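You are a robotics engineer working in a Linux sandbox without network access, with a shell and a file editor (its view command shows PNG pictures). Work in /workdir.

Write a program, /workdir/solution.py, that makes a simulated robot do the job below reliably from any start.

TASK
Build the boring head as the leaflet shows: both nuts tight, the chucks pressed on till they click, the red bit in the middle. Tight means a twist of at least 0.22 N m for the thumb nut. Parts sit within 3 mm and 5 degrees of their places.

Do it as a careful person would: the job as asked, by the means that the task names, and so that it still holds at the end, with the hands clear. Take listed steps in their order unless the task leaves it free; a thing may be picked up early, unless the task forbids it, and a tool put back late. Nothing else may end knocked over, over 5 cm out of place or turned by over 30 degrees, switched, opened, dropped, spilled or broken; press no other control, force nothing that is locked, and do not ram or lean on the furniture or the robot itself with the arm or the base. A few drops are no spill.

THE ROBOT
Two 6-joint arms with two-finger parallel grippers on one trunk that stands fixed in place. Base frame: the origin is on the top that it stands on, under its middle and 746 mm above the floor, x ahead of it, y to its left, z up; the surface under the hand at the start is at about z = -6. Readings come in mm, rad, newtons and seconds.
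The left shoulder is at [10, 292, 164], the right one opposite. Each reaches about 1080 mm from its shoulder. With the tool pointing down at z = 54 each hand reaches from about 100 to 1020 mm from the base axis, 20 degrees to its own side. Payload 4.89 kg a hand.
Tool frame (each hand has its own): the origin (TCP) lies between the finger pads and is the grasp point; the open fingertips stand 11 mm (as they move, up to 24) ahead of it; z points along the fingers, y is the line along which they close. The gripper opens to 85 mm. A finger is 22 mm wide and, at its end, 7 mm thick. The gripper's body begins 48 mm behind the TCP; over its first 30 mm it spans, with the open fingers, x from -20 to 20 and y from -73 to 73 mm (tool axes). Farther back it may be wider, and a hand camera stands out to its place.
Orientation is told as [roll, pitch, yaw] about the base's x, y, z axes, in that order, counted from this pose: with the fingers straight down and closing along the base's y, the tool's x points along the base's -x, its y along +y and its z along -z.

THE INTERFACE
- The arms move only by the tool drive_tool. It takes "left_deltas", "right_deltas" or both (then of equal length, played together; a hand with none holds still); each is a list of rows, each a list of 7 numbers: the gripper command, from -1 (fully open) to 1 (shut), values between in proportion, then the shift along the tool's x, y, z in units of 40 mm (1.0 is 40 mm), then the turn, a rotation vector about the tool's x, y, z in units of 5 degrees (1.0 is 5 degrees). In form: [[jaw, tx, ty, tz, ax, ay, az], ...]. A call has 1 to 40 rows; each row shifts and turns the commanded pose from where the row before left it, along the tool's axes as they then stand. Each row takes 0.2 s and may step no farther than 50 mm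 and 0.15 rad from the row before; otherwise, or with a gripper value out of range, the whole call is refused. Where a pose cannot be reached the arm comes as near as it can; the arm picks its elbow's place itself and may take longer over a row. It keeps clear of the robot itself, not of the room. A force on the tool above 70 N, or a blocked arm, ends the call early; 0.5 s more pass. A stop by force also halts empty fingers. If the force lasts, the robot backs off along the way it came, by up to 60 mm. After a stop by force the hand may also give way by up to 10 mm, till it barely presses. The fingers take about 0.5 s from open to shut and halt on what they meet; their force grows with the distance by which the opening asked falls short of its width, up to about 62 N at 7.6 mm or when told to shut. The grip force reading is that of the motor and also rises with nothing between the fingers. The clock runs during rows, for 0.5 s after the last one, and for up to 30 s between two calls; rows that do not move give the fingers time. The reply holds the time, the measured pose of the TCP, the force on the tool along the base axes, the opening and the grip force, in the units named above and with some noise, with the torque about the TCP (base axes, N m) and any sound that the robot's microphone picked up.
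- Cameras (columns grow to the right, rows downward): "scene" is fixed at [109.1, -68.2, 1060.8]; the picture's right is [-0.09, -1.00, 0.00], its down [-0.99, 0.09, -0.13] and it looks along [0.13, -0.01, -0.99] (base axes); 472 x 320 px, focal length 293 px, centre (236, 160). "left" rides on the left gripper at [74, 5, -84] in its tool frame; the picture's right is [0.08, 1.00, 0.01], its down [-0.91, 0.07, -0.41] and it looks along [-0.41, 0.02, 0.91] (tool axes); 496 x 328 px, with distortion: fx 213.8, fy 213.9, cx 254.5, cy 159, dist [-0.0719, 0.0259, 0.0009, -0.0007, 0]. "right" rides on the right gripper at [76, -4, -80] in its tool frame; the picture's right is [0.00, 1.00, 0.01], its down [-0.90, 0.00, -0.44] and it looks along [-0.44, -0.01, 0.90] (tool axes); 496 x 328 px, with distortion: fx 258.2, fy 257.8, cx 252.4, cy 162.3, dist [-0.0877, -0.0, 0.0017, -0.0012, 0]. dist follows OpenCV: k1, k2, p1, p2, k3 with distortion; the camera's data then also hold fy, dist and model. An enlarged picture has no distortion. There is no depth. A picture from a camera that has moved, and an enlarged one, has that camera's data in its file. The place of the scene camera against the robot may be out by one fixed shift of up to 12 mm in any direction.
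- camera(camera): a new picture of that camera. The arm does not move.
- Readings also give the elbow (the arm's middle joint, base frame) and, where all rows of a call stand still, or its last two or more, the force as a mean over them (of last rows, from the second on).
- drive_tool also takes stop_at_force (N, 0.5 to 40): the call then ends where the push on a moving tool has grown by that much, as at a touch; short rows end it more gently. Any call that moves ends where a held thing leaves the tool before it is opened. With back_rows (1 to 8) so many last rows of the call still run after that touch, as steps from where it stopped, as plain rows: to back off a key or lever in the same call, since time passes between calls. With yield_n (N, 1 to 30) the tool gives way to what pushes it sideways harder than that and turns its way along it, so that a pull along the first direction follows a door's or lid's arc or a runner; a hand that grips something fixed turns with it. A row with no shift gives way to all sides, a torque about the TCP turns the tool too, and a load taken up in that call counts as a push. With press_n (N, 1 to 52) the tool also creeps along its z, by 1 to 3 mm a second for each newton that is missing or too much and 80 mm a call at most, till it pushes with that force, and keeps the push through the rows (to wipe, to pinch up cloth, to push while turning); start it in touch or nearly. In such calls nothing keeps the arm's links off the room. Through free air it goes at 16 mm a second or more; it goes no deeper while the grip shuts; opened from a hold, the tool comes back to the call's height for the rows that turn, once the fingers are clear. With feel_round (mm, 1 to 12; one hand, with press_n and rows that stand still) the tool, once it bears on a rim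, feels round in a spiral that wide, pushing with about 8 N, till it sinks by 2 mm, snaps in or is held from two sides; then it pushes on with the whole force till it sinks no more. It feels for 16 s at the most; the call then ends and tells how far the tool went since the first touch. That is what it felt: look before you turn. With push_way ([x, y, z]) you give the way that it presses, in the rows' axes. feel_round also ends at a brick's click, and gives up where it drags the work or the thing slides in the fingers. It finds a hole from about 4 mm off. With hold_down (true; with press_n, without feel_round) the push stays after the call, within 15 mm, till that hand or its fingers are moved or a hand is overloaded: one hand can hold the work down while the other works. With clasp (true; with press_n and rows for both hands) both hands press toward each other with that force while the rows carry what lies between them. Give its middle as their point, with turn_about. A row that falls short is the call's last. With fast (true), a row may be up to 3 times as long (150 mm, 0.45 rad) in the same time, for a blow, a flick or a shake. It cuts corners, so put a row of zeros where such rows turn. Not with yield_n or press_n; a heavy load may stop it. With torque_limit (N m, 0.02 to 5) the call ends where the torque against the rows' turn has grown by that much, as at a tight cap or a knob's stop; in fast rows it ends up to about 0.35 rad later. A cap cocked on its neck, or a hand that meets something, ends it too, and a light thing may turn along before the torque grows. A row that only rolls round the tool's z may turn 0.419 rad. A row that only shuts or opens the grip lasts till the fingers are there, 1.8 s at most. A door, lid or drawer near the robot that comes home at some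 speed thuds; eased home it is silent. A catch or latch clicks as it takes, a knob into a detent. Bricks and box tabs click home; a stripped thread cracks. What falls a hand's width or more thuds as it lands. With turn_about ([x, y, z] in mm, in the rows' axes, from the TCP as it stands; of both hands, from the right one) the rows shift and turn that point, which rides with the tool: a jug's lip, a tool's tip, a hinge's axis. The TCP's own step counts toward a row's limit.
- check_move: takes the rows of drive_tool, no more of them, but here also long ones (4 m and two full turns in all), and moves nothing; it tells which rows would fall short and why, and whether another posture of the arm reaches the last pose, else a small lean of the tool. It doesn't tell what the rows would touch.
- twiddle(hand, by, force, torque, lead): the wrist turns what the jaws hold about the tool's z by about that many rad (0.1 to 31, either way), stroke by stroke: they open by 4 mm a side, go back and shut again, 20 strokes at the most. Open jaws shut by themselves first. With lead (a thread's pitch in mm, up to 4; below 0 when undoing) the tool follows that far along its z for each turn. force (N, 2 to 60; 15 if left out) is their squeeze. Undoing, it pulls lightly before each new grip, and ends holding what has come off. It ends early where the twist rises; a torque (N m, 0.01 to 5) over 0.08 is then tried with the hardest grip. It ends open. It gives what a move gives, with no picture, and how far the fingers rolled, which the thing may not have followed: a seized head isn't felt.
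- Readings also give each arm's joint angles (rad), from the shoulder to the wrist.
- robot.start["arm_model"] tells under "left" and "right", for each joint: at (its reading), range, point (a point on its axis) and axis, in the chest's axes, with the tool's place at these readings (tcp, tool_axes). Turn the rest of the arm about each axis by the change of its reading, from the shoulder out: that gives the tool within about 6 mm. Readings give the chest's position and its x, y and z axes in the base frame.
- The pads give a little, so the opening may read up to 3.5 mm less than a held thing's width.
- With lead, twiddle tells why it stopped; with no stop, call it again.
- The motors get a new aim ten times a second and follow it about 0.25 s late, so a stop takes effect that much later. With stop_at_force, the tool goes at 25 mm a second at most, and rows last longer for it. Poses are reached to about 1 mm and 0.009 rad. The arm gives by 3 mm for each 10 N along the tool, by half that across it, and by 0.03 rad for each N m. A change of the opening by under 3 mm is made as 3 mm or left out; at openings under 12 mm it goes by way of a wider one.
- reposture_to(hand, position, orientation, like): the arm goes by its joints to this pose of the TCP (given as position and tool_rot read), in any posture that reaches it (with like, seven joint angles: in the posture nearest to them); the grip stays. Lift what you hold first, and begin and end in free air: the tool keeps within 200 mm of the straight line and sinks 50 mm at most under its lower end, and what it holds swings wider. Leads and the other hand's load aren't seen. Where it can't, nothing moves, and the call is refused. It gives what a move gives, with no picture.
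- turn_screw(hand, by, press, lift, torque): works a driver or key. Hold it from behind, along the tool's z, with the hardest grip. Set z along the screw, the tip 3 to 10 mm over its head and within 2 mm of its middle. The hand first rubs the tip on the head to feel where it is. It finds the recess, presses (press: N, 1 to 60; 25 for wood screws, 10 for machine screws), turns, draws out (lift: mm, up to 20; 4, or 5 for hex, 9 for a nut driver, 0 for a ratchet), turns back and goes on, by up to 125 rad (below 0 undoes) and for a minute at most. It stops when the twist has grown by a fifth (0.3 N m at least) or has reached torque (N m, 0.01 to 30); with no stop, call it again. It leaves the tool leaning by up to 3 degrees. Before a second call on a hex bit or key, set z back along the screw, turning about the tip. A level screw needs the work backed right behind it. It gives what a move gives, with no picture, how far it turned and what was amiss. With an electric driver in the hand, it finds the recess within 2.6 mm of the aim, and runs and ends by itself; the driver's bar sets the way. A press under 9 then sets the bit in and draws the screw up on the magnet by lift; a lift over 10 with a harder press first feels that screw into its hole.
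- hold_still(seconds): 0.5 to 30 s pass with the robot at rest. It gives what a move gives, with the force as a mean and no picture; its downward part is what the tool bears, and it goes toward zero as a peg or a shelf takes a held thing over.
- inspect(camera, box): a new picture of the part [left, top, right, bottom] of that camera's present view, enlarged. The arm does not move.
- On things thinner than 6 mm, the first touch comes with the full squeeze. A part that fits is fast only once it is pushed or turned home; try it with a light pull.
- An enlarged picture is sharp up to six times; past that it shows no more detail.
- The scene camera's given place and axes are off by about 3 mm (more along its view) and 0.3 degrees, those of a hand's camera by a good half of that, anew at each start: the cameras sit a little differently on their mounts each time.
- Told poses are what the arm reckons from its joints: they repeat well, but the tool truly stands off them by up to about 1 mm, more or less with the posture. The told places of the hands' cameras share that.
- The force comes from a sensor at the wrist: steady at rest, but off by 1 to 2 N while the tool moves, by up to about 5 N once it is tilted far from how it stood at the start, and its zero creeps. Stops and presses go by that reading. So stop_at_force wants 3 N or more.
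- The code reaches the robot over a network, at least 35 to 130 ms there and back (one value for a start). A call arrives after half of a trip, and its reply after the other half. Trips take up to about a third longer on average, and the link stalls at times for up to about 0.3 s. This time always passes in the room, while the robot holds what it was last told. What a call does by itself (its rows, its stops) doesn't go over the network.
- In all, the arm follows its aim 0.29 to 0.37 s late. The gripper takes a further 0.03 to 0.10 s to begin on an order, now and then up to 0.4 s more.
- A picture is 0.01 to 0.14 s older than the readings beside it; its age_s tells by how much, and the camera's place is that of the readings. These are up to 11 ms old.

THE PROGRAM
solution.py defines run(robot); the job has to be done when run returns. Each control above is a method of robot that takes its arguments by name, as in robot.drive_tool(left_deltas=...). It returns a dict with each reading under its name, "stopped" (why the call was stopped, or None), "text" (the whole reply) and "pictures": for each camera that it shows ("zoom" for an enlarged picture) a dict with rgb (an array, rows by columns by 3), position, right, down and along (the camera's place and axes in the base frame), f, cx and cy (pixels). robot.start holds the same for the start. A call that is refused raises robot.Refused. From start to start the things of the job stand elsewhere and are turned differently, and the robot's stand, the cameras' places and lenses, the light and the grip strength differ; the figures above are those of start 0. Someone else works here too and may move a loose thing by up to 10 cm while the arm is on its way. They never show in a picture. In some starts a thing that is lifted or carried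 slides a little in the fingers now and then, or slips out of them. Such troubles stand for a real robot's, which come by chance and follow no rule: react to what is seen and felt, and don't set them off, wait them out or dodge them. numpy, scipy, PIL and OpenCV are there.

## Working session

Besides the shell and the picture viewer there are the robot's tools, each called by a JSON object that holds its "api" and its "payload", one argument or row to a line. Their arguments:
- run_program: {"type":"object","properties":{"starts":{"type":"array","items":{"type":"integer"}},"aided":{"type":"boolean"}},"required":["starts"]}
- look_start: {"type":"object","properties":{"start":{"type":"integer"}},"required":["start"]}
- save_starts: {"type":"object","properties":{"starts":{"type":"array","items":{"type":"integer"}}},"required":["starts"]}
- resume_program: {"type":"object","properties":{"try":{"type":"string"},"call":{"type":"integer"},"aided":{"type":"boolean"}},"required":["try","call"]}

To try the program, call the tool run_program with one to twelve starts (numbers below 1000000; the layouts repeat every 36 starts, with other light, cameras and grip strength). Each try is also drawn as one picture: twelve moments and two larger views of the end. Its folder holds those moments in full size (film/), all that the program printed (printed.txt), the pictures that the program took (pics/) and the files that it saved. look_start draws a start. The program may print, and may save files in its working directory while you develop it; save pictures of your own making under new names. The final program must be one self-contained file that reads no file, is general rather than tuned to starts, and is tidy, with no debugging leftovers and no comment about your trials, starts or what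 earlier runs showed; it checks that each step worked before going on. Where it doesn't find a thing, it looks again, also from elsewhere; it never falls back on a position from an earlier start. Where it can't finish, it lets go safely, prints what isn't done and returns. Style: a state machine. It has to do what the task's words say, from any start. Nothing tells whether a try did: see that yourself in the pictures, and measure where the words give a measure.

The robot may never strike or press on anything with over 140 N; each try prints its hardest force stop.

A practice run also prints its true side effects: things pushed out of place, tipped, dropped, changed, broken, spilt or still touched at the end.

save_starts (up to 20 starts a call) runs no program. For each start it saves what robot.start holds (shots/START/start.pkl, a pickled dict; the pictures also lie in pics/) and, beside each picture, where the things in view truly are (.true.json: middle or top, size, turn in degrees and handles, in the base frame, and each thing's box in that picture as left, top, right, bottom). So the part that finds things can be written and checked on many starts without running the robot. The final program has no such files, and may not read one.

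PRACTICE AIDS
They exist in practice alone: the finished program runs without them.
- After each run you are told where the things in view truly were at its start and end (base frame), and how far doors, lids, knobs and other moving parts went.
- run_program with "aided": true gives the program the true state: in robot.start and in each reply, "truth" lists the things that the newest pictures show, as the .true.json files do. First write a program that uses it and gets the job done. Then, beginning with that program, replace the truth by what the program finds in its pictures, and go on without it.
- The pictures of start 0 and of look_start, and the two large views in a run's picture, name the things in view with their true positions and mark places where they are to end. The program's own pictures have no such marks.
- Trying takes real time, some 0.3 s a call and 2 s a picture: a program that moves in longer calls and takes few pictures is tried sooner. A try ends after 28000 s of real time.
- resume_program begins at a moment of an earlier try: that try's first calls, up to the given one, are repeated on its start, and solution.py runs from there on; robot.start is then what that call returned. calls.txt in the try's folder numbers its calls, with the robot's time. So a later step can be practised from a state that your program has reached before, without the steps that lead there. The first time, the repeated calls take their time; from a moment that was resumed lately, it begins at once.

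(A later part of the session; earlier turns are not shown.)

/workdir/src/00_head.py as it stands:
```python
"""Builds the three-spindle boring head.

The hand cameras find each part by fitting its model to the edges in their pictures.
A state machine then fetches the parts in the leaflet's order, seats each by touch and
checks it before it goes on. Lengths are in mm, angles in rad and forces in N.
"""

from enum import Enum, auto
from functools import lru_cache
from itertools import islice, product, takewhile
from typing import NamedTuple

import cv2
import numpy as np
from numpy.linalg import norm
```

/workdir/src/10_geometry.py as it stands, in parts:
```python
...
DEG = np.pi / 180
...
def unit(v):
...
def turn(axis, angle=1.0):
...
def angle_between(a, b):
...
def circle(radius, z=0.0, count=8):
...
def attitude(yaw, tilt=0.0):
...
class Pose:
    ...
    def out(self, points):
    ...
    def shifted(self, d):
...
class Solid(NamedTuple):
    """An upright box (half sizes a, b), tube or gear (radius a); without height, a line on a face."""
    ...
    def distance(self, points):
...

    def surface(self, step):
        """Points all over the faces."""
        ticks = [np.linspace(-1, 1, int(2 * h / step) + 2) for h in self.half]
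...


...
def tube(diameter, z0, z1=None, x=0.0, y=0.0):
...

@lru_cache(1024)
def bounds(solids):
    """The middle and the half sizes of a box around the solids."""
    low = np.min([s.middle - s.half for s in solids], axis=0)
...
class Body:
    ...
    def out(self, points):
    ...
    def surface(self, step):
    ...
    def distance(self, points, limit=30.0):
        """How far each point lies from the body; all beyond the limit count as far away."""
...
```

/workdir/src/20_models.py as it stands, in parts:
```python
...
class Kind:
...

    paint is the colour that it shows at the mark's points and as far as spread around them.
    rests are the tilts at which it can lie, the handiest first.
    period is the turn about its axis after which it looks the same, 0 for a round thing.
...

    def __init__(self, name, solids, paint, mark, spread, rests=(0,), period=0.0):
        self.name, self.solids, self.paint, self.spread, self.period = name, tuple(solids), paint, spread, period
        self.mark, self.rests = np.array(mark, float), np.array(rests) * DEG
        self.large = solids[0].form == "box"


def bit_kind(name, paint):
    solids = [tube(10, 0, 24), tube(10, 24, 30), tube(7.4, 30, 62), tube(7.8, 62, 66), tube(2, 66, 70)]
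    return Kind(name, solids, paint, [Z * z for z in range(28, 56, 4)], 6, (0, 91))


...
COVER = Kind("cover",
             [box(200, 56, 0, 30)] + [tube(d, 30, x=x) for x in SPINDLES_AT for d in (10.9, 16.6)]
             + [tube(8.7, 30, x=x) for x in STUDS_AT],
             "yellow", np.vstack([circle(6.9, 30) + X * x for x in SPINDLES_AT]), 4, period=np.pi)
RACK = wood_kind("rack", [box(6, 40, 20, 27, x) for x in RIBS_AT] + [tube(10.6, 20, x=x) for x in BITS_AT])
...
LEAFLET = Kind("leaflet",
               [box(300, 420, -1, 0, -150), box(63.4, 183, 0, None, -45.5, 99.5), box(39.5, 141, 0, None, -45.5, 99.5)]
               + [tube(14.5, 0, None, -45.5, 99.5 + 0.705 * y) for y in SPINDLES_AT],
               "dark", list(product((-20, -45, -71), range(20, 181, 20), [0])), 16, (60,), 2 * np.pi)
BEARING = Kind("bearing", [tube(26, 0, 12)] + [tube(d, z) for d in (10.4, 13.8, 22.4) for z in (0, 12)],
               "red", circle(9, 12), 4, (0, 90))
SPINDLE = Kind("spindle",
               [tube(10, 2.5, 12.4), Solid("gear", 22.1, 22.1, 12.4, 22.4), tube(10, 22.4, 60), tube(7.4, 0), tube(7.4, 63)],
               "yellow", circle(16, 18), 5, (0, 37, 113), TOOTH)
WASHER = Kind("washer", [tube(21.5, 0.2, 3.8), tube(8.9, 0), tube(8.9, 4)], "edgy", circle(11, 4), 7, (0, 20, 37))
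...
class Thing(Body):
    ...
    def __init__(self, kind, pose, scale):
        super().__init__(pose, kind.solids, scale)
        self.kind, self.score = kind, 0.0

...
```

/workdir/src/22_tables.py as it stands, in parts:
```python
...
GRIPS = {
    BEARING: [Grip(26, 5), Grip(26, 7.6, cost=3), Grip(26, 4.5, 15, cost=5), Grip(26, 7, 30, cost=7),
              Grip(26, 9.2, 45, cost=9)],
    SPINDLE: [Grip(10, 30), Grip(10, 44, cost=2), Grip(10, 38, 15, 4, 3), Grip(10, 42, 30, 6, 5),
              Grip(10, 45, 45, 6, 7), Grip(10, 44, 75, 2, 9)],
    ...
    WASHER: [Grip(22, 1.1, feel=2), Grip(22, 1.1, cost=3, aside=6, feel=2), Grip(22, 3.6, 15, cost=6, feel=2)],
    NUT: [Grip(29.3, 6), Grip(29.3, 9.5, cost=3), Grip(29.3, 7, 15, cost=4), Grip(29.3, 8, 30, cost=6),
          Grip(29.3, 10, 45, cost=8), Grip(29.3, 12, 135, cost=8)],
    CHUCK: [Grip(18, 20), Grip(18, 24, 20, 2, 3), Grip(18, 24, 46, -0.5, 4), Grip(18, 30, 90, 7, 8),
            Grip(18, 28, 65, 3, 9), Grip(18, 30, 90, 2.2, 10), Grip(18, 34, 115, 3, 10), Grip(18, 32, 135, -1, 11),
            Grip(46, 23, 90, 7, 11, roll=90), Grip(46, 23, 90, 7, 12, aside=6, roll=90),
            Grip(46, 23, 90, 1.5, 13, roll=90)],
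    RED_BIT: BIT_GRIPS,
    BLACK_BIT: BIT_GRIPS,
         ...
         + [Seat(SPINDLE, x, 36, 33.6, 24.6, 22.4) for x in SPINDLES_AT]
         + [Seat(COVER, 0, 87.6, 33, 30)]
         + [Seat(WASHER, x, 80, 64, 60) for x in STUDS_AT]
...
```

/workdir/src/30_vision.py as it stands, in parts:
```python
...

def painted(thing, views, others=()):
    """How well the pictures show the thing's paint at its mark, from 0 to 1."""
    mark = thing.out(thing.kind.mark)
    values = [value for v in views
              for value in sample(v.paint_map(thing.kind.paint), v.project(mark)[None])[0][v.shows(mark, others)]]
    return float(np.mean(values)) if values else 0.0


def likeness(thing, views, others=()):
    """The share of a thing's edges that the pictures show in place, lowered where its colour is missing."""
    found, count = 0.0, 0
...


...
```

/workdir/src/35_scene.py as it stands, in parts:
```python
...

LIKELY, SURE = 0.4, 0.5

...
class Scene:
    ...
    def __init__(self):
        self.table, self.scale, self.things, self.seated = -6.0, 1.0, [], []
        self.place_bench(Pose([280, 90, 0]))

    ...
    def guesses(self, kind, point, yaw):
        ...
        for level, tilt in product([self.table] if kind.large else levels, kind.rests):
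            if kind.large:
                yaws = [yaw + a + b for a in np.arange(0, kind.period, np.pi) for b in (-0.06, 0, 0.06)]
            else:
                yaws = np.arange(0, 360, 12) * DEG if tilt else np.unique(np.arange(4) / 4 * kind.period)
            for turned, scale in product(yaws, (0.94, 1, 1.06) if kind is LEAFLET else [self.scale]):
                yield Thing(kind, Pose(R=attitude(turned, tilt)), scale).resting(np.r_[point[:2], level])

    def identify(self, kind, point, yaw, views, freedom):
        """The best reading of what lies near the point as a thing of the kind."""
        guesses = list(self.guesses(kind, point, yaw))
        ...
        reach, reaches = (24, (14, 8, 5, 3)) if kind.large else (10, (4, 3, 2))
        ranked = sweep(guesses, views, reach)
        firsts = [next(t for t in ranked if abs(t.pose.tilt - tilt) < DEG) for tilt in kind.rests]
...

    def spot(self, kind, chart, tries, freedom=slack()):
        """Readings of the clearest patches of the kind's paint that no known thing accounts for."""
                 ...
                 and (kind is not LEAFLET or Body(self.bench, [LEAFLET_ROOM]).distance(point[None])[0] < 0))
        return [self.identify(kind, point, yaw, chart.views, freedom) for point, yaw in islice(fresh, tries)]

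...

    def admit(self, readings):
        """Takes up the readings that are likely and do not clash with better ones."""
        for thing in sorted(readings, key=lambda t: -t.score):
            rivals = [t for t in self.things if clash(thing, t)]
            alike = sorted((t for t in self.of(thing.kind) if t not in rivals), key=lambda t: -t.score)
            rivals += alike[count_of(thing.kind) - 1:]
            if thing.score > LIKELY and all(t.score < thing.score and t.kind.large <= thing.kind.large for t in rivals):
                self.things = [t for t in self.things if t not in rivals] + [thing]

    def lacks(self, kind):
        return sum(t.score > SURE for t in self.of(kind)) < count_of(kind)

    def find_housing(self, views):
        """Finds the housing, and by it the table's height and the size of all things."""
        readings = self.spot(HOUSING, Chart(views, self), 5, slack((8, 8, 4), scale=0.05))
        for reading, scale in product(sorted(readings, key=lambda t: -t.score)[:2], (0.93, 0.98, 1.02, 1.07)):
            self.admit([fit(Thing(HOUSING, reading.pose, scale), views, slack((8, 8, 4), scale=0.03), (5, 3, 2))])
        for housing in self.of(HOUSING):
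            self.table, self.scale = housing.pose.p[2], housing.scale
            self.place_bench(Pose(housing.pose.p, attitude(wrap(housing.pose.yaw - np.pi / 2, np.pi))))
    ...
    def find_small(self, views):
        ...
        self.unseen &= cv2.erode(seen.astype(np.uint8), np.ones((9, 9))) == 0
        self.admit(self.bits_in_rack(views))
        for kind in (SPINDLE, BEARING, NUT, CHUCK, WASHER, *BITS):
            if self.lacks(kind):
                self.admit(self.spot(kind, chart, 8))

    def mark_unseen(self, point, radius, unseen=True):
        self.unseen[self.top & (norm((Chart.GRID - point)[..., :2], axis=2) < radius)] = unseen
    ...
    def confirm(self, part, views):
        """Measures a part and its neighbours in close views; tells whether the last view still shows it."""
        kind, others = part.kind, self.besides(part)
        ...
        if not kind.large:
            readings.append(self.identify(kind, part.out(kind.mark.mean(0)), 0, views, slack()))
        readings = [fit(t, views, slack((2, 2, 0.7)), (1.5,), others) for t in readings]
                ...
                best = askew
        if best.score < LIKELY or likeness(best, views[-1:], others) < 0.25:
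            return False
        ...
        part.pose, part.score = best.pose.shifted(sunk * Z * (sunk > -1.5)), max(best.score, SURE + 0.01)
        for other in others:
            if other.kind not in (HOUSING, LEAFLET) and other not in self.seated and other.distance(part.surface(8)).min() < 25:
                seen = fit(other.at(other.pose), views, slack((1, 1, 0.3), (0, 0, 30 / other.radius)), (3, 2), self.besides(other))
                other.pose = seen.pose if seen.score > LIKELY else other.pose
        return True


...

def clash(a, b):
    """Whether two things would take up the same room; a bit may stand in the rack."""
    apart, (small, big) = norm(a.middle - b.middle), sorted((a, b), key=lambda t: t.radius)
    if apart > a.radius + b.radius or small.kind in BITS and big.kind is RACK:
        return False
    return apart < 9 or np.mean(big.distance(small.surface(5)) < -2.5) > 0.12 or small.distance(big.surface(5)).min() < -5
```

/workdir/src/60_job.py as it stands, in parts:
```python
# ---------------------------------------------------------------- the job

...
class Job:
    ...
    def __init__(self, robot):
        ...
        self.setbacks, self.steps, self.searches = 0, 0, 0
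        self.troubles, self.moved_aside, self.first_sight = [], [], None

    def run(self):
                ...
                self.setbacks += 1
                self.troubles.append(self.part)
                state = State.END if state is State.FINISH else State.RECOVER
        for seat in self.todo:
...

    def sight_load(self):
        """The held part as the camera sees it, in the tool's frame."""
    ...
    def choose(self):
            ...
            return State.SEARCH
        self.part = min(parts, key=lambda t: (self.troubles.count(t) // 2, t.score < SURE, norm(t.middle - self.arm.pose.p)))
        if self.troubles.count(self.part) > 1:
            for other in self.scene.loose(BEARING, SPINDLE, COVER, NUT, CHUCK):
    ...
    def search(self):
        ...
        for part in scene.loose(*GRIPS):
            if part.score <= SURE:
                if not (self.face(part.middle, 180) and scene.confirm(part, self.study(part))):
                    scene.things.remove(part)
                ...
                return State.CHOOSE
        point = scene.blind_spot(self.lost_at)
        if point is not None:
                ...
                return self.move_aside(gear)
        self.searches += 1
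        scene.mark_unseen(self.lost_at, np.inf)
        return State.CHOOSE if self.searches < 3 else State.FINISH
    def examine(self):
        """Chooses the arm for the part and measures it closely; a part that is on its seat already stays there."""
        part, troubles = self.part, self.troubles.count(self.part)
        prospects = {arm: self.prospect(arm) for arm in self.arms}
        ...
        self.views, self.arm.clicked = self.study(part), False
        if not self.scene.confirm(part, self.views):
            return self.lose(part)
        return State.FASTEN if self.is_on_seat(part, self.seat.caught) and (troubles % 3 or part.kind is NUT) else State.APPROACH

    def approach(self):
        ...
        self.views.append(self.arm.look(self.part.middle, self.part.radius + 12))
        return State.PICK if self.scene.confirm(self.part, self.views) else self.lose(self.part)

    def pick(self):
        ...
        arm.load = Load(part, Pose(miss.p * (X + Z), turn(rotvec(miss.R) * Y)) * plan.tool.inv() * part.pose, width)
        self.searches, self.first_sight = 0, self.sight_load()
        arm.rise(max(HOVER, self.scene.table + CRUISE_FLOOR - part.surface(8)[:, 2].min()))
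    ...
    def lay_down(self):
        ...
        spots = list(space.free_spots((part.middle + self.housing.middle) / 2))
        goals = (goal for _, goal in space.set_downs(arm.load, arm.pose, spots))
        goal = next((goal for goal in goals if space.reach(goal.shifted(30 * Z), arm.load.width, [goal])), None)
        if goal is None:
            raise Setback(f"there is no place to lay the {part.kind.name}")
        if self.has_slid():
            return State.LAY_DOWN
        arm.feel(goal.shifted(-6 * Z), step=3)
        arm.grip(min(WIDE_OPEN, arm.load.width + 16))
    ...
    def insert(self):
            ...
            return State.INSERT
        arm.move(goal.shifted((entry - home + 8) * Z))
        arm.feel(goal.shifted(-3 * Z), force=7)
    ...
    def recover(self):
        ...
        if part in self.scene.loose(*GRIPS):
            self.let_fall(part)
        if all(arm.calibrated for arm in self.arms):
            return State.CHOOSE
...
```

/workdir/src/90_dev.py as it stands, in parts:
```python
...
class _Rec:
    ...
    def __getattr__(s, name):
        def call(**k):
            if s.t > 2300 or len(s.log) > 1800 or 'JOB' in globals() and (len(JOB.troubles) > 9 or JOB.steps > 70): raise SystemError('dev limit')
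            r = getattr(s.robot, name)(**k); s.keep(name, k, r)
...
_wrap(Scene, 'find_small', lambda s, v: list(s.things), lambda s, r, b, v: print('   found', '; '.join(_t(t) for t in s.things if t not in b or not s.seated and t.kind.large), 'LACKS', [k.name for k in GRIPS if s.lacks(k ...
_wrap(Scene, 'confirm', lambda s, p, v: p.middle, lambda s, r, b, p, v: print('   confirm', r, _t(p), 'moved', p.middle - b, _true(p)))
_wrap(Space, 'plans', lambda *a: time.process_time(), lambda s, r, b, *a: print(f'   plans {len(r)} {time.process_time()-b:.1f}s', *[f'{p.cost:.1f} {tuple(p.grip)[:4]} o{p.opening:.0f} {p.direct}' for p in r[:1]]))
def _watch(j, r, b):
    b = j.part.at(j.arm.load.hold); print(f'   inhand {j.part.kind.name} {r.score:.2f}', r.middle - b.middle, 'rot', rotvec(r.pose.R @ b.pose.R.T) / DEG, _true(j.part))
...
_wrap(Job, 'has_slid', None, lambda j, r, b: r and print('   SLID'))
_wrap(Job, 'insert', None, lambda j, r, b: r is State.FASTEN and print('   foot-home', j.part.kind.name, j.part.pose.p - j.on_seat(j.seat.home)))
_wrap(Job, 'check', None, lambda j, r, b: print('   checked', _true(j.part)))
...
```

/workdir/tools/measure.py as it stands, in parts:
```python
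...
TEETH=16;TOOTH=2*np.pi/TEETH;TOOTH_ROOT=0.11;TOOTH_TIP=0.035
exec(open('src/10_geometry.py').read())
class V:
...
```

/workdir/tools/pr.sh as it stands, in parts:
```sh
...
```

```bash
cd /workdir && export OMP_NUM_THREADS=1 OPENBLAS_NUM_THREADS=1; cp -r src src_019; cat > out/t.py <<'E'
exec(open('/workdir/tools/sub.py').read())
sub('00_head.py','from itertools import islice, product, takewhile','from itertools import chain, islice, product, takewhile')
sub('20_models.py',
'''    paint is the colour that it shows at the mark's points and as far as spread around them.
''','''    paint is the colour that it shows at the mark's points and as far as spread around them,
    when it is seen at a slant to its axis that lies between the two slants.
''',
'rests=(0,), period=0.0):','rests=(0,), period=0.0, slants=(0, 90)):',
'''        self.mark, self.rests = np.array(mark, float), np.array(rests) * DEG
''','''        self.mark, self.rests, self.slants = np.array(mark, float), np.array(rests) * DEG, np.array(slants) * DEG
''',
'6, (0, 91))','6, (0, 91), slants=(12, 90))',
'circle(9, 12), 4, (0, 90))','circle(9, 12), 4, (0, 90), slants=(0, 70))',
'''[tube(10, 2.5, 12.4), Solid("gear", 22.1, 22.1, 12.4, 22.4), tube(10, 22.4, 60), tube(7.4, 0), tube(7.4, 63)],''',
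'''[tube(10, 2.5, 10.8), tube(14.4, 10.8, 13), Solid("gear", 22.1, 22.1, 13, 22.4), tube(10, 22.4, 60),
                tube(7.4, 0), tube(7.4, 63)],''',
'self.kind, self.score = kind, 0.0','self.kind, self.score, self.troubles = kind, 0.0, 0')
sub('22_tables.py',
('    BEARING: [','    SPINDLE: ['),'''    BEARING: [Grip(26, 5), Grip(26, 7.6, cost=3), Grip(26, 4.5, 15, cost=5), Grip(26, 13.9, 30, 8, 7),
              Grip(26, 13.4, 45, 5.7, 9)],
''',
('    NUT: [','    CHUCK: ['),'''    NUT: [Grip(29.3, 6), Grip(29.3, 9.5, cost=3), Grip(29.3, 7, 15, cost=4), Grip(29.3, 8, 30, cost=6),
          Grip(29.3, 13, 45, 5, 8), Grip(29.3, 1.4, 135, 7.5, 8)],
''','Grip(18, 32, 135, -1, 11)','Grip(18, 36, 135, -1, 11)')
sub('30_vision.py',
('def painted','def likeness'),'''def painted(thing, views, others=()):
    """How well the pictures show the thing's paint at its mark, from 0 to 1; middling where none of them can."""
    mark, (least, most) = thing.out(thing.kind.mark), thing.kind.slants
    views = [v for v in views if np.cos(most) <= abs(unit(v.camera.p - thing.middle) @ thing.pose.z) <= np.cos(least)]
    values = [value for v in views
              for value in sample(v.paint_map(thing.kind.paint), v.project(mark)[None])[0][v.shows(mark, others)]]
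    return float(np.mean(values)) if values else 0.0 if views else 0.33


''')
sub('35_scene.py',
'LIKELY, SURE = 0.4, 0.5','LIKELY, SURE = 0.4, 0.54',
'self.table, self.scale, self.things, self.seated = -6.0, 1.0, [], []','self.table, self.scale, self.things, self.seated, self.doubted = -6.0, 1.0, [], [], []',
('            if kind.large:\n                yaws','    def identify'),'''            if kind.large:
                turns = [attitude(yaw + a + b, tilt) for a in np.arange(0, kind.period, np.pi) for b in (-0.06, 0, 0.06)]
            else:
                yaws, spins = (np.arange(0, 360, 12) * DEG, [0, 0.5]) if tilt else ([0], [0, 0.25, 0.5, 0.75])
                turns = [attitude(a, tilt) @ turn(Z, b) for a in yaws for b in {spin * kind.period for spin in spins}]
            for axes, scale in product(turns, (0.94, 1, 1.06) if kind is LEAFLET else [self.scale]):
                yield Thing(kind, Pose(R=axes), scale).resting(np.r_[point[:2], level])

''',
('    def admit','    def lacks'),'''    def admit(self, readings):
        """Takes up the readings that are likely, have not been found wanting and do not clash with better ones."""
        for thing in sorted((t for t in readings if t.score > LIKELY), key=lambda t: -t.score):
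            if any(clash(thing, body) for body in TRUNK) or any(same(thing, t) for t in self.doubted):
                continue
            rivals = [t for t in self.things if clash(thing, t) and not {thing.kind, t.kind} - {*BITS} == {RACK}]
            alike = sorted((t for t in self.of(thing.kind) if t not in rivals), key=lambda t: -t.score)
            rivals += alike[count_of(thing.kind) - 1:]
            if all(t.score < thing.score and t.kind.large <= thing.kind.large for t in rivals):
                self.things = [t for t in self.things if t not in rivals] + [thing]

    def doubt(self, part):
        """Keeps a part only for want of a better one, or not at all if it is unlikely."""
        part.score = min(part.score, LIKELY + 0.01)
        self.doubted.append(part)
        if part.score <= LIKELY:
            self.things = self.besides(part)

''',
('        self.admit(self.bits_in_rack(views))','    def mark_unseen'),'''        self.admit(self.bits_in_rack(views))
        for kinds in ([SPINDLE], [BEARING], [CHUCK, NUT], [WASHER], BITS):
            self.admit([reading for kind in kinds if self.lacks(kind) for reading in self.spot(kind, chart, 8)])

''',
('def clash',None),'''def clash(a, b):
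    """Whether two bodies would take up the same room."""
    apart, (small, big) = norm(a.middle - b.middle), sorted((a, b), key=lambda t: t.radius)
    if apart > a.radius + b.radius:
        return False
    return apart < 9 or np.mean(big.distance(small.surface(5)) < -2.5) > 0.12 or small.distance(big.surface(5)).min() < -5


def same(a, b):
    return a.kind is b.kind and norm(a.middle - b.middle) < 6 and angle_between(a.pose.z, b.pose.z) < 15 * DEG


''')
E
python3 out/t.py; sed -i 's/not {thing.kind, t.kind} - {\*BITS} == {RACK}\]/not (thing.kind in BITS and t.kind is RACK)]/' src/35_scene.py; grep -n "is RACK" src/35_scene.py
cat > out/t.py <<'E'
exec(open('/workdir/tools/replay.py').read())
r=Run('019_start5');ims=[]
calls=[int(x) for x in re.findall(r'#(\d+) >EXAMINE . chuck',r.txt)];print(calls)
print('\n'.join(l[:150] for l in r.txt.split('\n') if 'chuck' in l and ('confirm' in l or 'found' in l and len(l)<200)))
for c in calls[-3:]:
    j=job_at(r,c,'EXAMINE');t=j.part
    for v in r.views(c,min(c+14,len(r.log)-1))[:2]:
        u=r.near(v,CHUCK);ims.append(crop(v,t,[t],55,400))
cv2.imwrite('out/a.png',np.vstack([np.hstack(ims[:3]),np.hstack(ims[3:6])]))
E
python3 out/t.py
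```

```text
96:            rivals = [t for t in self.things if clash(thing, t) and not (thing.kind in BITS and t.kind is RACK)]
[533, 545, 566, 583, 599, 620, 645, 666, 687, 712, 720, 740, 751, 762, 773, 784, 795, 806]
   confirm True chuck 0.51 [ 290.9 -147.1   12. ] t96 y-93 moved [-15.5  12.8   2.1] TRUE[-104.9 -119.9   -9. ] t93
   confirm False chuck 0.51 [ 290.9 -147.1   12. ] t96 y-93 moved [0. 0. 0.] TRUE[-104.9 -119.9   -9. ] t93
   found chuck 0.64 [ 265.5 -333.     1.6] t93 y-118 LACKS []
   confirm True chuck 0.71 [ 186.1 -265.3    3.3] t93 y-20 moved [0.7 0.4 1. ] TRUE[-0.1 -1.7 -0.3] t93
   confirm True chuck 0.73 [ 186.1 -265.5    3.3] t93 y-20 moved [ 0.  -0.1 -0. ] TRUE[-0.1 -1.5 -0.3] t93
   confirm True chuck 0.72 [ 402.7 -145.7    3.3] t93 y91 moved [-3.   0.2  0.1] TRUE[-0.7 -1.3 -1.3] t92
   confirm True chuck 0.70 [ 402.7 -145.6    3.3] t93 y91 moved [0.  0.1 0. ] TRUE[-0.7 -1.4 -1.3] t92
   confirm False chuck 0.70 [ 403.2 -162.9    3.3] t93 y90 moved [0. 0. 0.] TRUE[-54.2   5.9  -1.3] t92
   found red bit 0.56 [ 317.7 -403.5   34.8] t0 y-0; black bit 0.55 [ 320.1 -360.    34.8] t0 y0; chuck 0.68 [ 349.5 -155.4    2.7] t93 y97 LACKS []
   confirm True chuck 0.71 [ 412.6 -263.5    3.3] t93 y130 moved [ 1.  -0.1  0.2] TRUE[-0.6 -1.5 -0.3] t93
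   confirm True chuck 0.71 [ 412.5 -263.6    3.3] t93 y130 moved [-0.1 -0.1  0. ] TRUE[-0.5 -1.4 -0.3] t93
   confirm True chuck 0.80 [404.8 -87.1  17.2] t0 y93 moved [ 0.2  0.1 -0.6] TRUE[ 0.2 -0.9 -0.2] t0
   confirm True chuck 0.81 [404.4 -87.   17.2] t0 y0 moved [-0.4  0.1 -0. ] TRUE[ 0.6 -1.  -0.2] t0
   confirm True chuck 0.72 [ 349.6 -155.6    3.3] t93 y97 moved [ 0.1 -0.2  0.6] TRUE[-0.6 -1.4 -1.3] t92
   confirm True chuck 0.71 [ 349.6 -155.6    3.3] t93 y97 moved [-0.   0.1  0. ] TRUE[-0.6 -1.4 -1.3] t92
   confirm True chuck 0.69 [ 406.1 -104.     3.3] t93 y90 moved [ 0.1 -0.   0.1] TRUE[-0.1 -1.  -1.3] t92
   confirm True chuck 0.68 [ 406.1 -104.     3.3] t93 y90 moved [ 0. -0.  0.] TRUE[-0.1 -1.  -1.3] t92
   confirm True chuck 0.73 [405.4 -66.9  17.2] t0 y-0 moved [ 0.4 -0.8 -0.3] TRUE[-0.4 -1.1 -0.2] t0
   confirm True chuck 0.76 [405.4 -67.4  17.2] t0 y-0 moved [-0.  -0.4  0. ] TRUE[-0.4 -0.6 -0.2] t0
   confirm True chuck 0.71 [ 265.7 -332.9    3.3] t93 y-117 moved [0.2 0.2 1.7] TRUE[-0.7 -1.1 -0.3] t93
   confirm True chuck 0.72 [ 265.3 -332.7    3.3] t93 y-118 moved [-0.4  0.2 -0. ] TRUE[-0.3 -1.3 -0.3] t93
   confirm True chuck 0.75 [ 265.1 -332.8    3.3] t93 y-117 moved [-0.2 -0.1  0. ] TRUE[-0.1 -1.2 -0.3] t93
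   confirm True chuck 0.51 [ 284.3 -342.4    5.2] t93 y150 moved [ 11.  -25.9   1.9] TRUE[-18.3   7.4  -3.2] t92
   confirm True chuck 0.51 [ 285.  -340.8    9.7] t97 y151 moved [0.7 1.7 4.5] TRUE[-19.    5.8  -7.7] t92
   confirm True chuck 0.51 [ 285.6 -340.7   10.4] t97 y153 moved [0.6 0.1 0.7] TRUE[-19.6   5.7  -8.4] t92
   confirm True chuck 0.51 [ 285.  -340.5   10.5] t97 y152 moved [-0.6  0.2  0.1] TRUE[-19.    5.5  -8.5] t92
   confirm True chuck 0.51 [ 285.8 -340.8    9.5] t97 y153 moved [ 0.8 -0.4 -1. ] TRUE[-19.8   5.8  -7.5] t92
   confirm True chuck 0.51 [ 285.4 -340.5   10.2] t97 y152 moved [-0.4  0.4  0.7] TRUE[-19.4   5.5  -8.2] t92
   confirm True chuck 0.51 [ 285.9 -340.1    9.6] t97 y154 moved [ 0.5  0.3 -0.5] TRUE[-19.9   5.1  -7.6] t92
```

View /workdir/out/a.png

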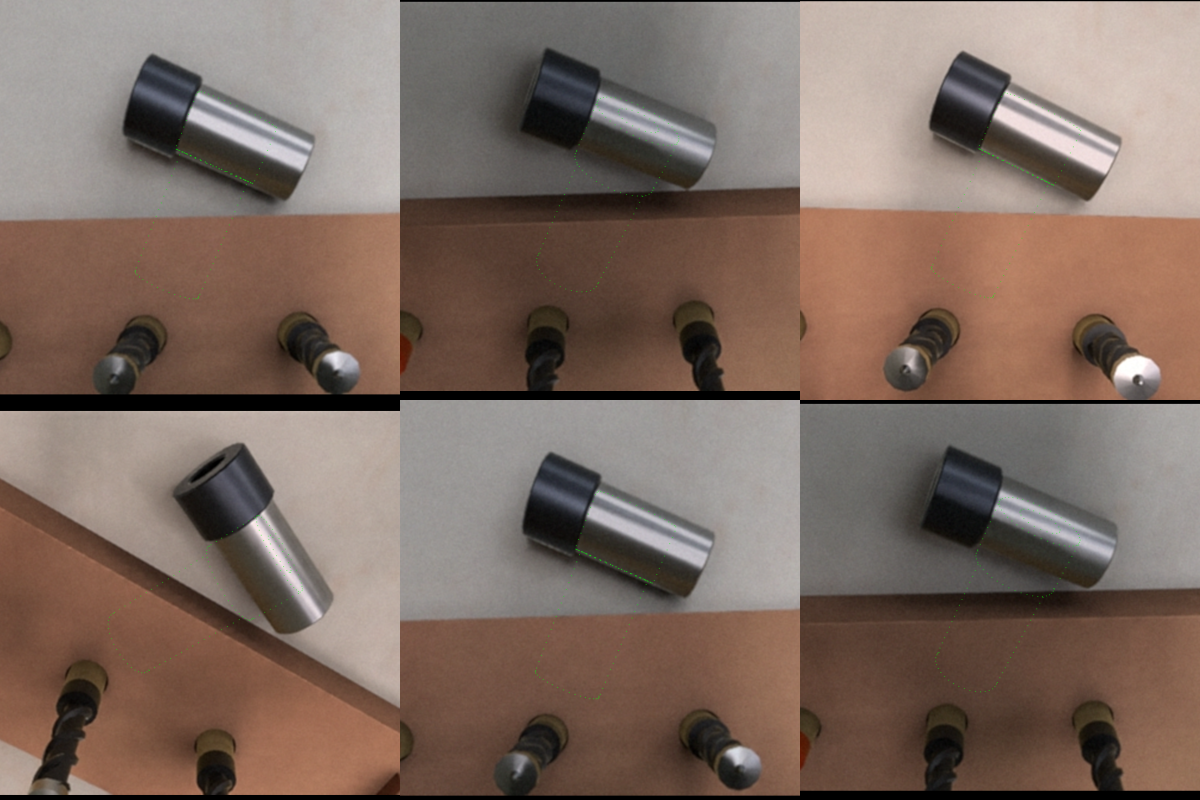

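```bash
cd /workdir && sh tools/pr.sh 019_start5 "#712 >EXAMINE" 32
```

```text
1412s #712 >EXAMINE r chuck
 plans 0 0.4s
 plans 0 0.2s
 confirm True chuck 0.71 [ 265.7 -332.9 3.3] t93 y-117 moved [0.2 0.2 1.7] TRUE[-0.7 -1.1 -0.3] t93
1424s #718 >APPROACH r chuck
 plans 0 0.2s
APPROACH: the right hand has no way to take the chuck
1424s #718 >RECOVER r chuck
1428s #720 >EXAMINE r chuck
 plans 1 0.5s 40.7 (46, 23, 90, 7) o64 False
 plans 0 0.2s
 confirm True chuck 0.72 [ 265.3 -332.7 3.3] t93 y-118 moved [-0.4 0.2 -0. ] TRUE[-0.3 -1.3 -0.3] t93
1450s #729 >APPROACH l chuck
 plans 2 0.5s 40.1 (46, 23, 90, 7) o64 False
 confirm True chuck 0.75 [ 265.1 -332.8 3.3] t93 y-117 moved [-0.2 -0.1 0. ] TRUE[-0.1 -1.2 -0.3] t93
1453s #732 >PICK l chuck
 plans 2 0.4s 39.9 (46, 23, 90, 7) o64 False
 #735 dr stop_5 p[ 260.5 -328.9 17.1] F[0 0 0] o64.0 
 inhand chuck 0.70 [-0. 0.1 0.7] rot [-0.1 0.2 -0.9] TRUE[ 0.9 -0.2 -0.3] t93
 #738 dr p[ 260.4 -328.6 88.5] F[ 0 0 -1] o0.0 the held thing left the tool 
PICK: the chuck has slipped from the fingers
1463s #738 >RECOVER l chuck
1465s #740 >EXAMINE l chuck
 plans 0 0.3s
 plans 0 0.1s
 confirm True chuck 0.51 [ 284.3 -342.4 5.2] t93 y150 moved [ 11. -25.9 1.9] TRUE[-18.3 7.4 -3.2] t92
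1489s #749 >APPROACH r chuck
 plans 0 0.2s
APPROACH: the right hand has no way to take the chuck
1489s #749 >RECOVER r chuck
1492s #751 >EXAMINE r chuck
 plans 0 0.4s
```

```bash
cd /workdir && export OMP_NUM_THREADS=1 OPENBLAS_NUM_THREADS=1; cat > out/t.py <<'E'
exec(open('/workdir/tools/sub.py').read())
sub('10_geometry.py','''    def surface(self, step):
        """Points all over''','''    @lru_cache(1024)
    def surface(self, step):
        """Points all over''')
sub('22_tables.py',
('    CHUCK: [','    RED_BIT: '),'''    CHUCK: [Grip(18, 20), Grip(18, 24, 20, 2, 3), Grip(18, 24, 46, -0.5, 4), Grip(18, 36, 46, -0.5, 7),
            Grip(18, 30, 90, 7, 8), Grip(18, 28, 65, 3, 9), Grip(21, 4, 90, 7, 9), Grip(18, 43, 90, 7, 9),
            Grip(18, 30, 90, 2.2, 10), Grip(18, 34, 115, 3, 10), Grip(21, 8, 115, 4, 10), Grip(18, 41, 65, 3, 10),
            Grip(18, 36, 135, -1, 11), Grip(21, 12, 135, 1, 11), Grip(21, -3, 90, 4, 11), Grip(18, 49, 90, 4, 11),
            Grip(46, 23, 90, 7, 12, roll=90), Grip(46, 23, 90, 7, 13, aside=6, roll=90),
            Grip(46, 23, 90, 1.5, 14, roll=90), Grip(46, 23, 90, 5, 15, aside=11, roll=90)],
''','Seat(COVER, 0, 87.6, 33, 30)','Seat(COVER, 0, 87.6, 35, 30)')
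sub('35_scene.py',
('        ranked = sweep(guesses','    def spot'),'''        ranked = list(filter(self.has_room_for, sweep(guesses, views, reach)))
        firsts = list({round(t.pose.tilt, 1): t for t in ranked[::-1]}.values())
        readings = [fit(t, views, freedom, reaches, self.large) for t in dict.fromkeys(ranked[:3] + firsts)]
        return sorted(filter(self.has_room_for, readings), key=lambda thing: -thing.score)[:1]

    def has_room_for(self, thing):
        """Whether a small thing could lie there without being sunk into the robot or a large thing."""
        points = thing.surface(5)
        return thing.kind.large or all(np.mean(body.distance(points) < -2.5) < 0.12 for body in TRUNK + self.large)

''',
'"""The best reading of what lies near the point as a thing of the kind."""','"""The best reading, if any, of what lies near the point as a thing of the kind."""',
'return [self.identify(kind, point, yaw, chart.views, freedom) for point, yaw in islice(fresh, tries)]',
'return [thing for point, yaw in islice(fresh, tries) for thing in self.identify(kind, point, yaw, chart.views, freedom)]',
'if any(clash(thing, body) for body in TRUNK) or any(same','if any(same',
'readings.append(self.identify(kind, part.out(kind.mark.mean(0)), 0, views, slack()))','readings += self.identify(kind, part.out(kind.mark.mean(0)), 0, views, slack())',
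('    def doubt','    def lacks'),'''    def doubt(self, part):
        """Keeps a part only for want of a better one, or not at all if it is unlikely."""
        part.score = min(part.score, SURE)
        self.doubted.append(part)
        if part.score <= LIKELY:
            self.things = self.besides(part)

''',
'''in close views; tells whether the last view still shows it."""''','''in close views; it scores 0 unless the last view still shows it."""''',
('        if best.score < LIKELY or likeness','        for other in others'),'''        part.score = best.score if likeness(best, views[-1:], others) > 0.25 else 0.0
        if part.score <= LIKELY:
            return
        sunk = self.table - best.surface(2)[:, 2].min()
        part.pose = best.pose.shifted(sunk * Z * (sunk > -1.5))
''',
'''else other.pose
        return True
''','''else other.pose
''')
sub('60_job.py',
'''self.troubles, self.moved_aside, self.first_sight = [], [], None
''','''self.moved_aside = []
''',
'''                self.troubles.append(self.part)
''','',
('    def sight_load','    # -------------------------------------------------------'),'''    def doubt(self, part):
        """Starts a search of the whole table for a part that is gone or may have been misread."""
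        self.scene.doubt(part)
        self.scene.mark_unseen(part.middle, np.inf)
        self.lost_at = part.middle
        return State.SEARCH

''',
'(self.troubles.count(t) // 2, t.score < SURE,','(t.troubles // 2, t.score <= SURE,',
'if self.troubles.count(self.part) > 1:','''if self.part.troubles > 3 and self.part not in self.scene.doubted:
            return self.doubt(self.part)
        if self.part.troubles > 1:''',
('            if part.score <= SURE:\n','        point = scene.blind_spot'),'''            if part.score <= SURE and part not in scene.doubted:
                part.score, self.part = 0.0, part
                if not part.troubles and self.face(part.middle, 180):
                    scene.confirm(part, self.study(part))
                if part.score <= SURE:
                    scene.doubt(part)
                return State.CHOOSE
''',
'''        self.searches += 1
''','''        self.searches, scene.doubted = self.searches + 1, []
''',
'part, troubles = self.part, self.troubles.count(self.part)','part, troubles = self.part, self.part.troubles',
('        if not self.scene.confirm(part, self.views):','        return State.FASTEN if'),'''        self.scene.confirm(part, self.views)
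        if part.score <= (LIKELY if part in self.scene.doubted else SURE):
            return self.doubt(part)
''',
'        return State.PICK if self.scene.confirm(self.part, self.views) else self.lose(self.part)','''        self.scene.confirm(self.part, self.views)
        return State.PICK if self.part.score > LIKELY else self.doubt(self.part)''',
'self.searches, self.first_sight = 0, self.sight_load()','self.searches, self.scene.doubted = 0, [t for t in self.scene.doubted if t is not part]',
'''        goals = (goal for _, goal in space.set_downs(arm.load, arm.pose, spots))
''','''        goals = chain((goal for _, goal in space.set_downs(arm.load, arm.pose, spots)),
                      (arm.load.tool_for(part.resting(spot).pose) for spot in spots))
''',
'''        if self.has_slid():
            return State.LAY_DOWN
''','','''        if self.has_slid():
            return State.INSERT
''','','arm.move(goal.shifted((entry - home + 8) * Z))','arm.move(goal.shifted((entry - home + 12) * Z))',
'''            self.let_fall(part)
''','''            part.troubles += 1
            self.let_fall(part)
''')
sub('90_dev.py',('def _watch','_wrap(Job, \'insert\''),'',
"len(JOB.troubles) > 9","JOB.setbacks > 8","print('   confirm', r, _t(p)","print('   confirm', _t(p)")
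E
python3 out/t.py; cat > tools/tight.py <<'E'
# how often is there no plan for a part that touches something?
exec(open('/workdir/tools/replay.py').read())
def try_part(j,t):
    j.part=t;j.todo=[s for s in SEATS if s.kind is t.kind];out=[]
    for a in j.arms:
        parked=Space(a.other,j.scene).parking(t.middle);out.append(Space(a,j.scene,other_at=parked).plans(t,j.seat_poses()))
    return out
def brief(o): return [(len(p),p and (round(float(p[0].cost)),tuple(p[0].grip)[:4],round(p[0].opening),p[0].direct)) for p in o]
if __name__=='__main__':
    r=Run(sys.argv[1]);j=job_at(r,99999,'EXAMINE');sc=j.scene;rng=np.random.default_rng(1);ims=[]
    for t in sc.loose(CHUCK): print(t.middle,brief(try_part(j,t)))
    sc.things=[t for t in sc.things if t.kind is not CHUCK];n=0;N=int(sys.argv[2])
    while n<N:
        p=Chart.GRID[sc.top][rng.integers(sc.top.sum())]+sc.table*Z;t=Thing(CHUCK,Pose(R=attitude(rng.uniform(0,6.28),93*DEG)),sc.scale).resting(p)
        if not 0<min(b.distance(t.surface(3)).min() for b in sc.large+TRUNK)<3 or abs(p[1])>450 or p[0]<20: continue
        n+=1;sc.things.append(t);o=try_part(j,t)
        if sum(map(len,o))<3: print(t.middle,round(t.pose.yaw/DEG),brief(o));ims.append(top(j,t.middle,100,k=1.2))
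        sc.things.remove(t)
    while len(ims)%6:ims.append(0*ims[0])
    cv2.imwrite(f'out/{sys.argv[3]}.png',np.vstack([np.hstack(ims[i:i+6]) for i in range(0,len(ims),6)]))
E
(python3 tools/tight.py 019_start10 80 a > out/b1.txt 2>&1 & python3 tools/tight.py 019_start5 80 b > out/b2.txt 2>&1; wait); cat out/b1.txt out/b2.txt
```

```text
[75.91 36.6   5.15] [(1, (41, (46, 23, 90, 7), 61, False)), (1, (41, (46, 23, 90, 7), 61, False))]
[496.49 327.5    5.12] -145 [(0, []), (0, [])]
[147.06 366.74   5.12] 137 [(0, []), (2, (36, (18, 28, 65, 3), 33, False))]
[163.54 400.8    5.12] 4 [(1, (39, (18, 36, 135, -1), 33, False)), (1, (54, (18, 36, 135, -1), 33, False))]
[ 116.08 -349.82    5.12] -53 [(0, []), (0, [])]
[159.32 396.13   5.12] -158 [(0, []), (1, (37, (18, 28, 65, 3), 33, False))]
[501.32 296.88   5.12] 158 [(0, []), (0, [])]
[514.87 209.93   5.12] -147 [(0, []), (0, [])]
[549.32 -28.47   5.12] -27 [(0, []), (0, [])]
[ 64.4  331.15   5.12] 174 [(0, []), (1, (42, (46, 23, 90, 1.5), 61, False))]
[502.83 181.6    5.12] 96 [(0, []), (0, [])]
[151.49 371.52   5.12] 178 [(0, []), (2, (36, (18, 28, 65, 3), 33, False))]
[ 79.76 329.89   5.12] -10 [(0, []), (0, [])]
[170.63 384.29   5.12] 135 [(0, []), (0, [])]
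[ 93.31 337.49   5.12] 27 [(0, []), (1, (41, (46, 23, 90, 1.5), 61, False))]
[130.39 352.44   5.12] -95 [(0, []), (2, (37, (21, 8, 115, 4), 36, False))]
[517.87 174.46   5.12] -12 [(0, []), (0, [])]
[503.86 261.53   5.12] 136 [(0, []), (0, [])]
[487.05 334.     5.12] -104 [(0, []), (0, [])]
[529.89  41.89   5.12] -64 [(0, []), (0, [])]
[ 285.41 -340.47   10.16] [(5, (39, (21, -3, 90, 4), 37, False)), (2, (40, (21, -3, 90, 4), 37, False))]
[609.31 144.21   3.26] -135 [(0, []), (0, [])]
[597.72  51.98   3.26] -113 [(0, []), (0, [])]
[609.92 148.12   3.26] -36 [(0, []), (0, [])]
[ 582.81 -116.2     3.26] 83 [(0, []), (0, [])]
[600.23 190.65   3.26] 71 [(0, []), (0, [])]
[605.96  14.45   3.26] 134 [(0, []), (0, [])]
[604.28 127.37   3.26] 52 [(0, []), (0, [])]
[  45.7  -320.8     3.26] 137 [(0, []), (2, (38, (21, 12, 135, 1), 37, False))]
[ 134.15 -372.74    3.26] -55 [(0, []), (1, (42, (46, 23, 90, 1.5), 64, False))]
[  89.29 -334.35    3.26] 176 [(0, []), (2, (42, (46, 23, 90, 1.5), 64, False))]
[596.32 148.06   3.26] 78 [(0, []), (0, [])]
[ 584.23 -180.96    3.26] 67 [(0, []), (0, [])]
[ 42.36 -66.03   3.26] 60 [(0, []), (0, [])]
[ 595.88 -201.4     3.26] 22 [(0, []), (0, [])]
[604.98 -23.5    3.26] -168 [(0, []), (0, [])]
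[ 596.31 -193.39    3.26] 25 [(0, []), (0, [])]
[610.38  51.32   3.26] 161 [(0, []), (0, [])]
```

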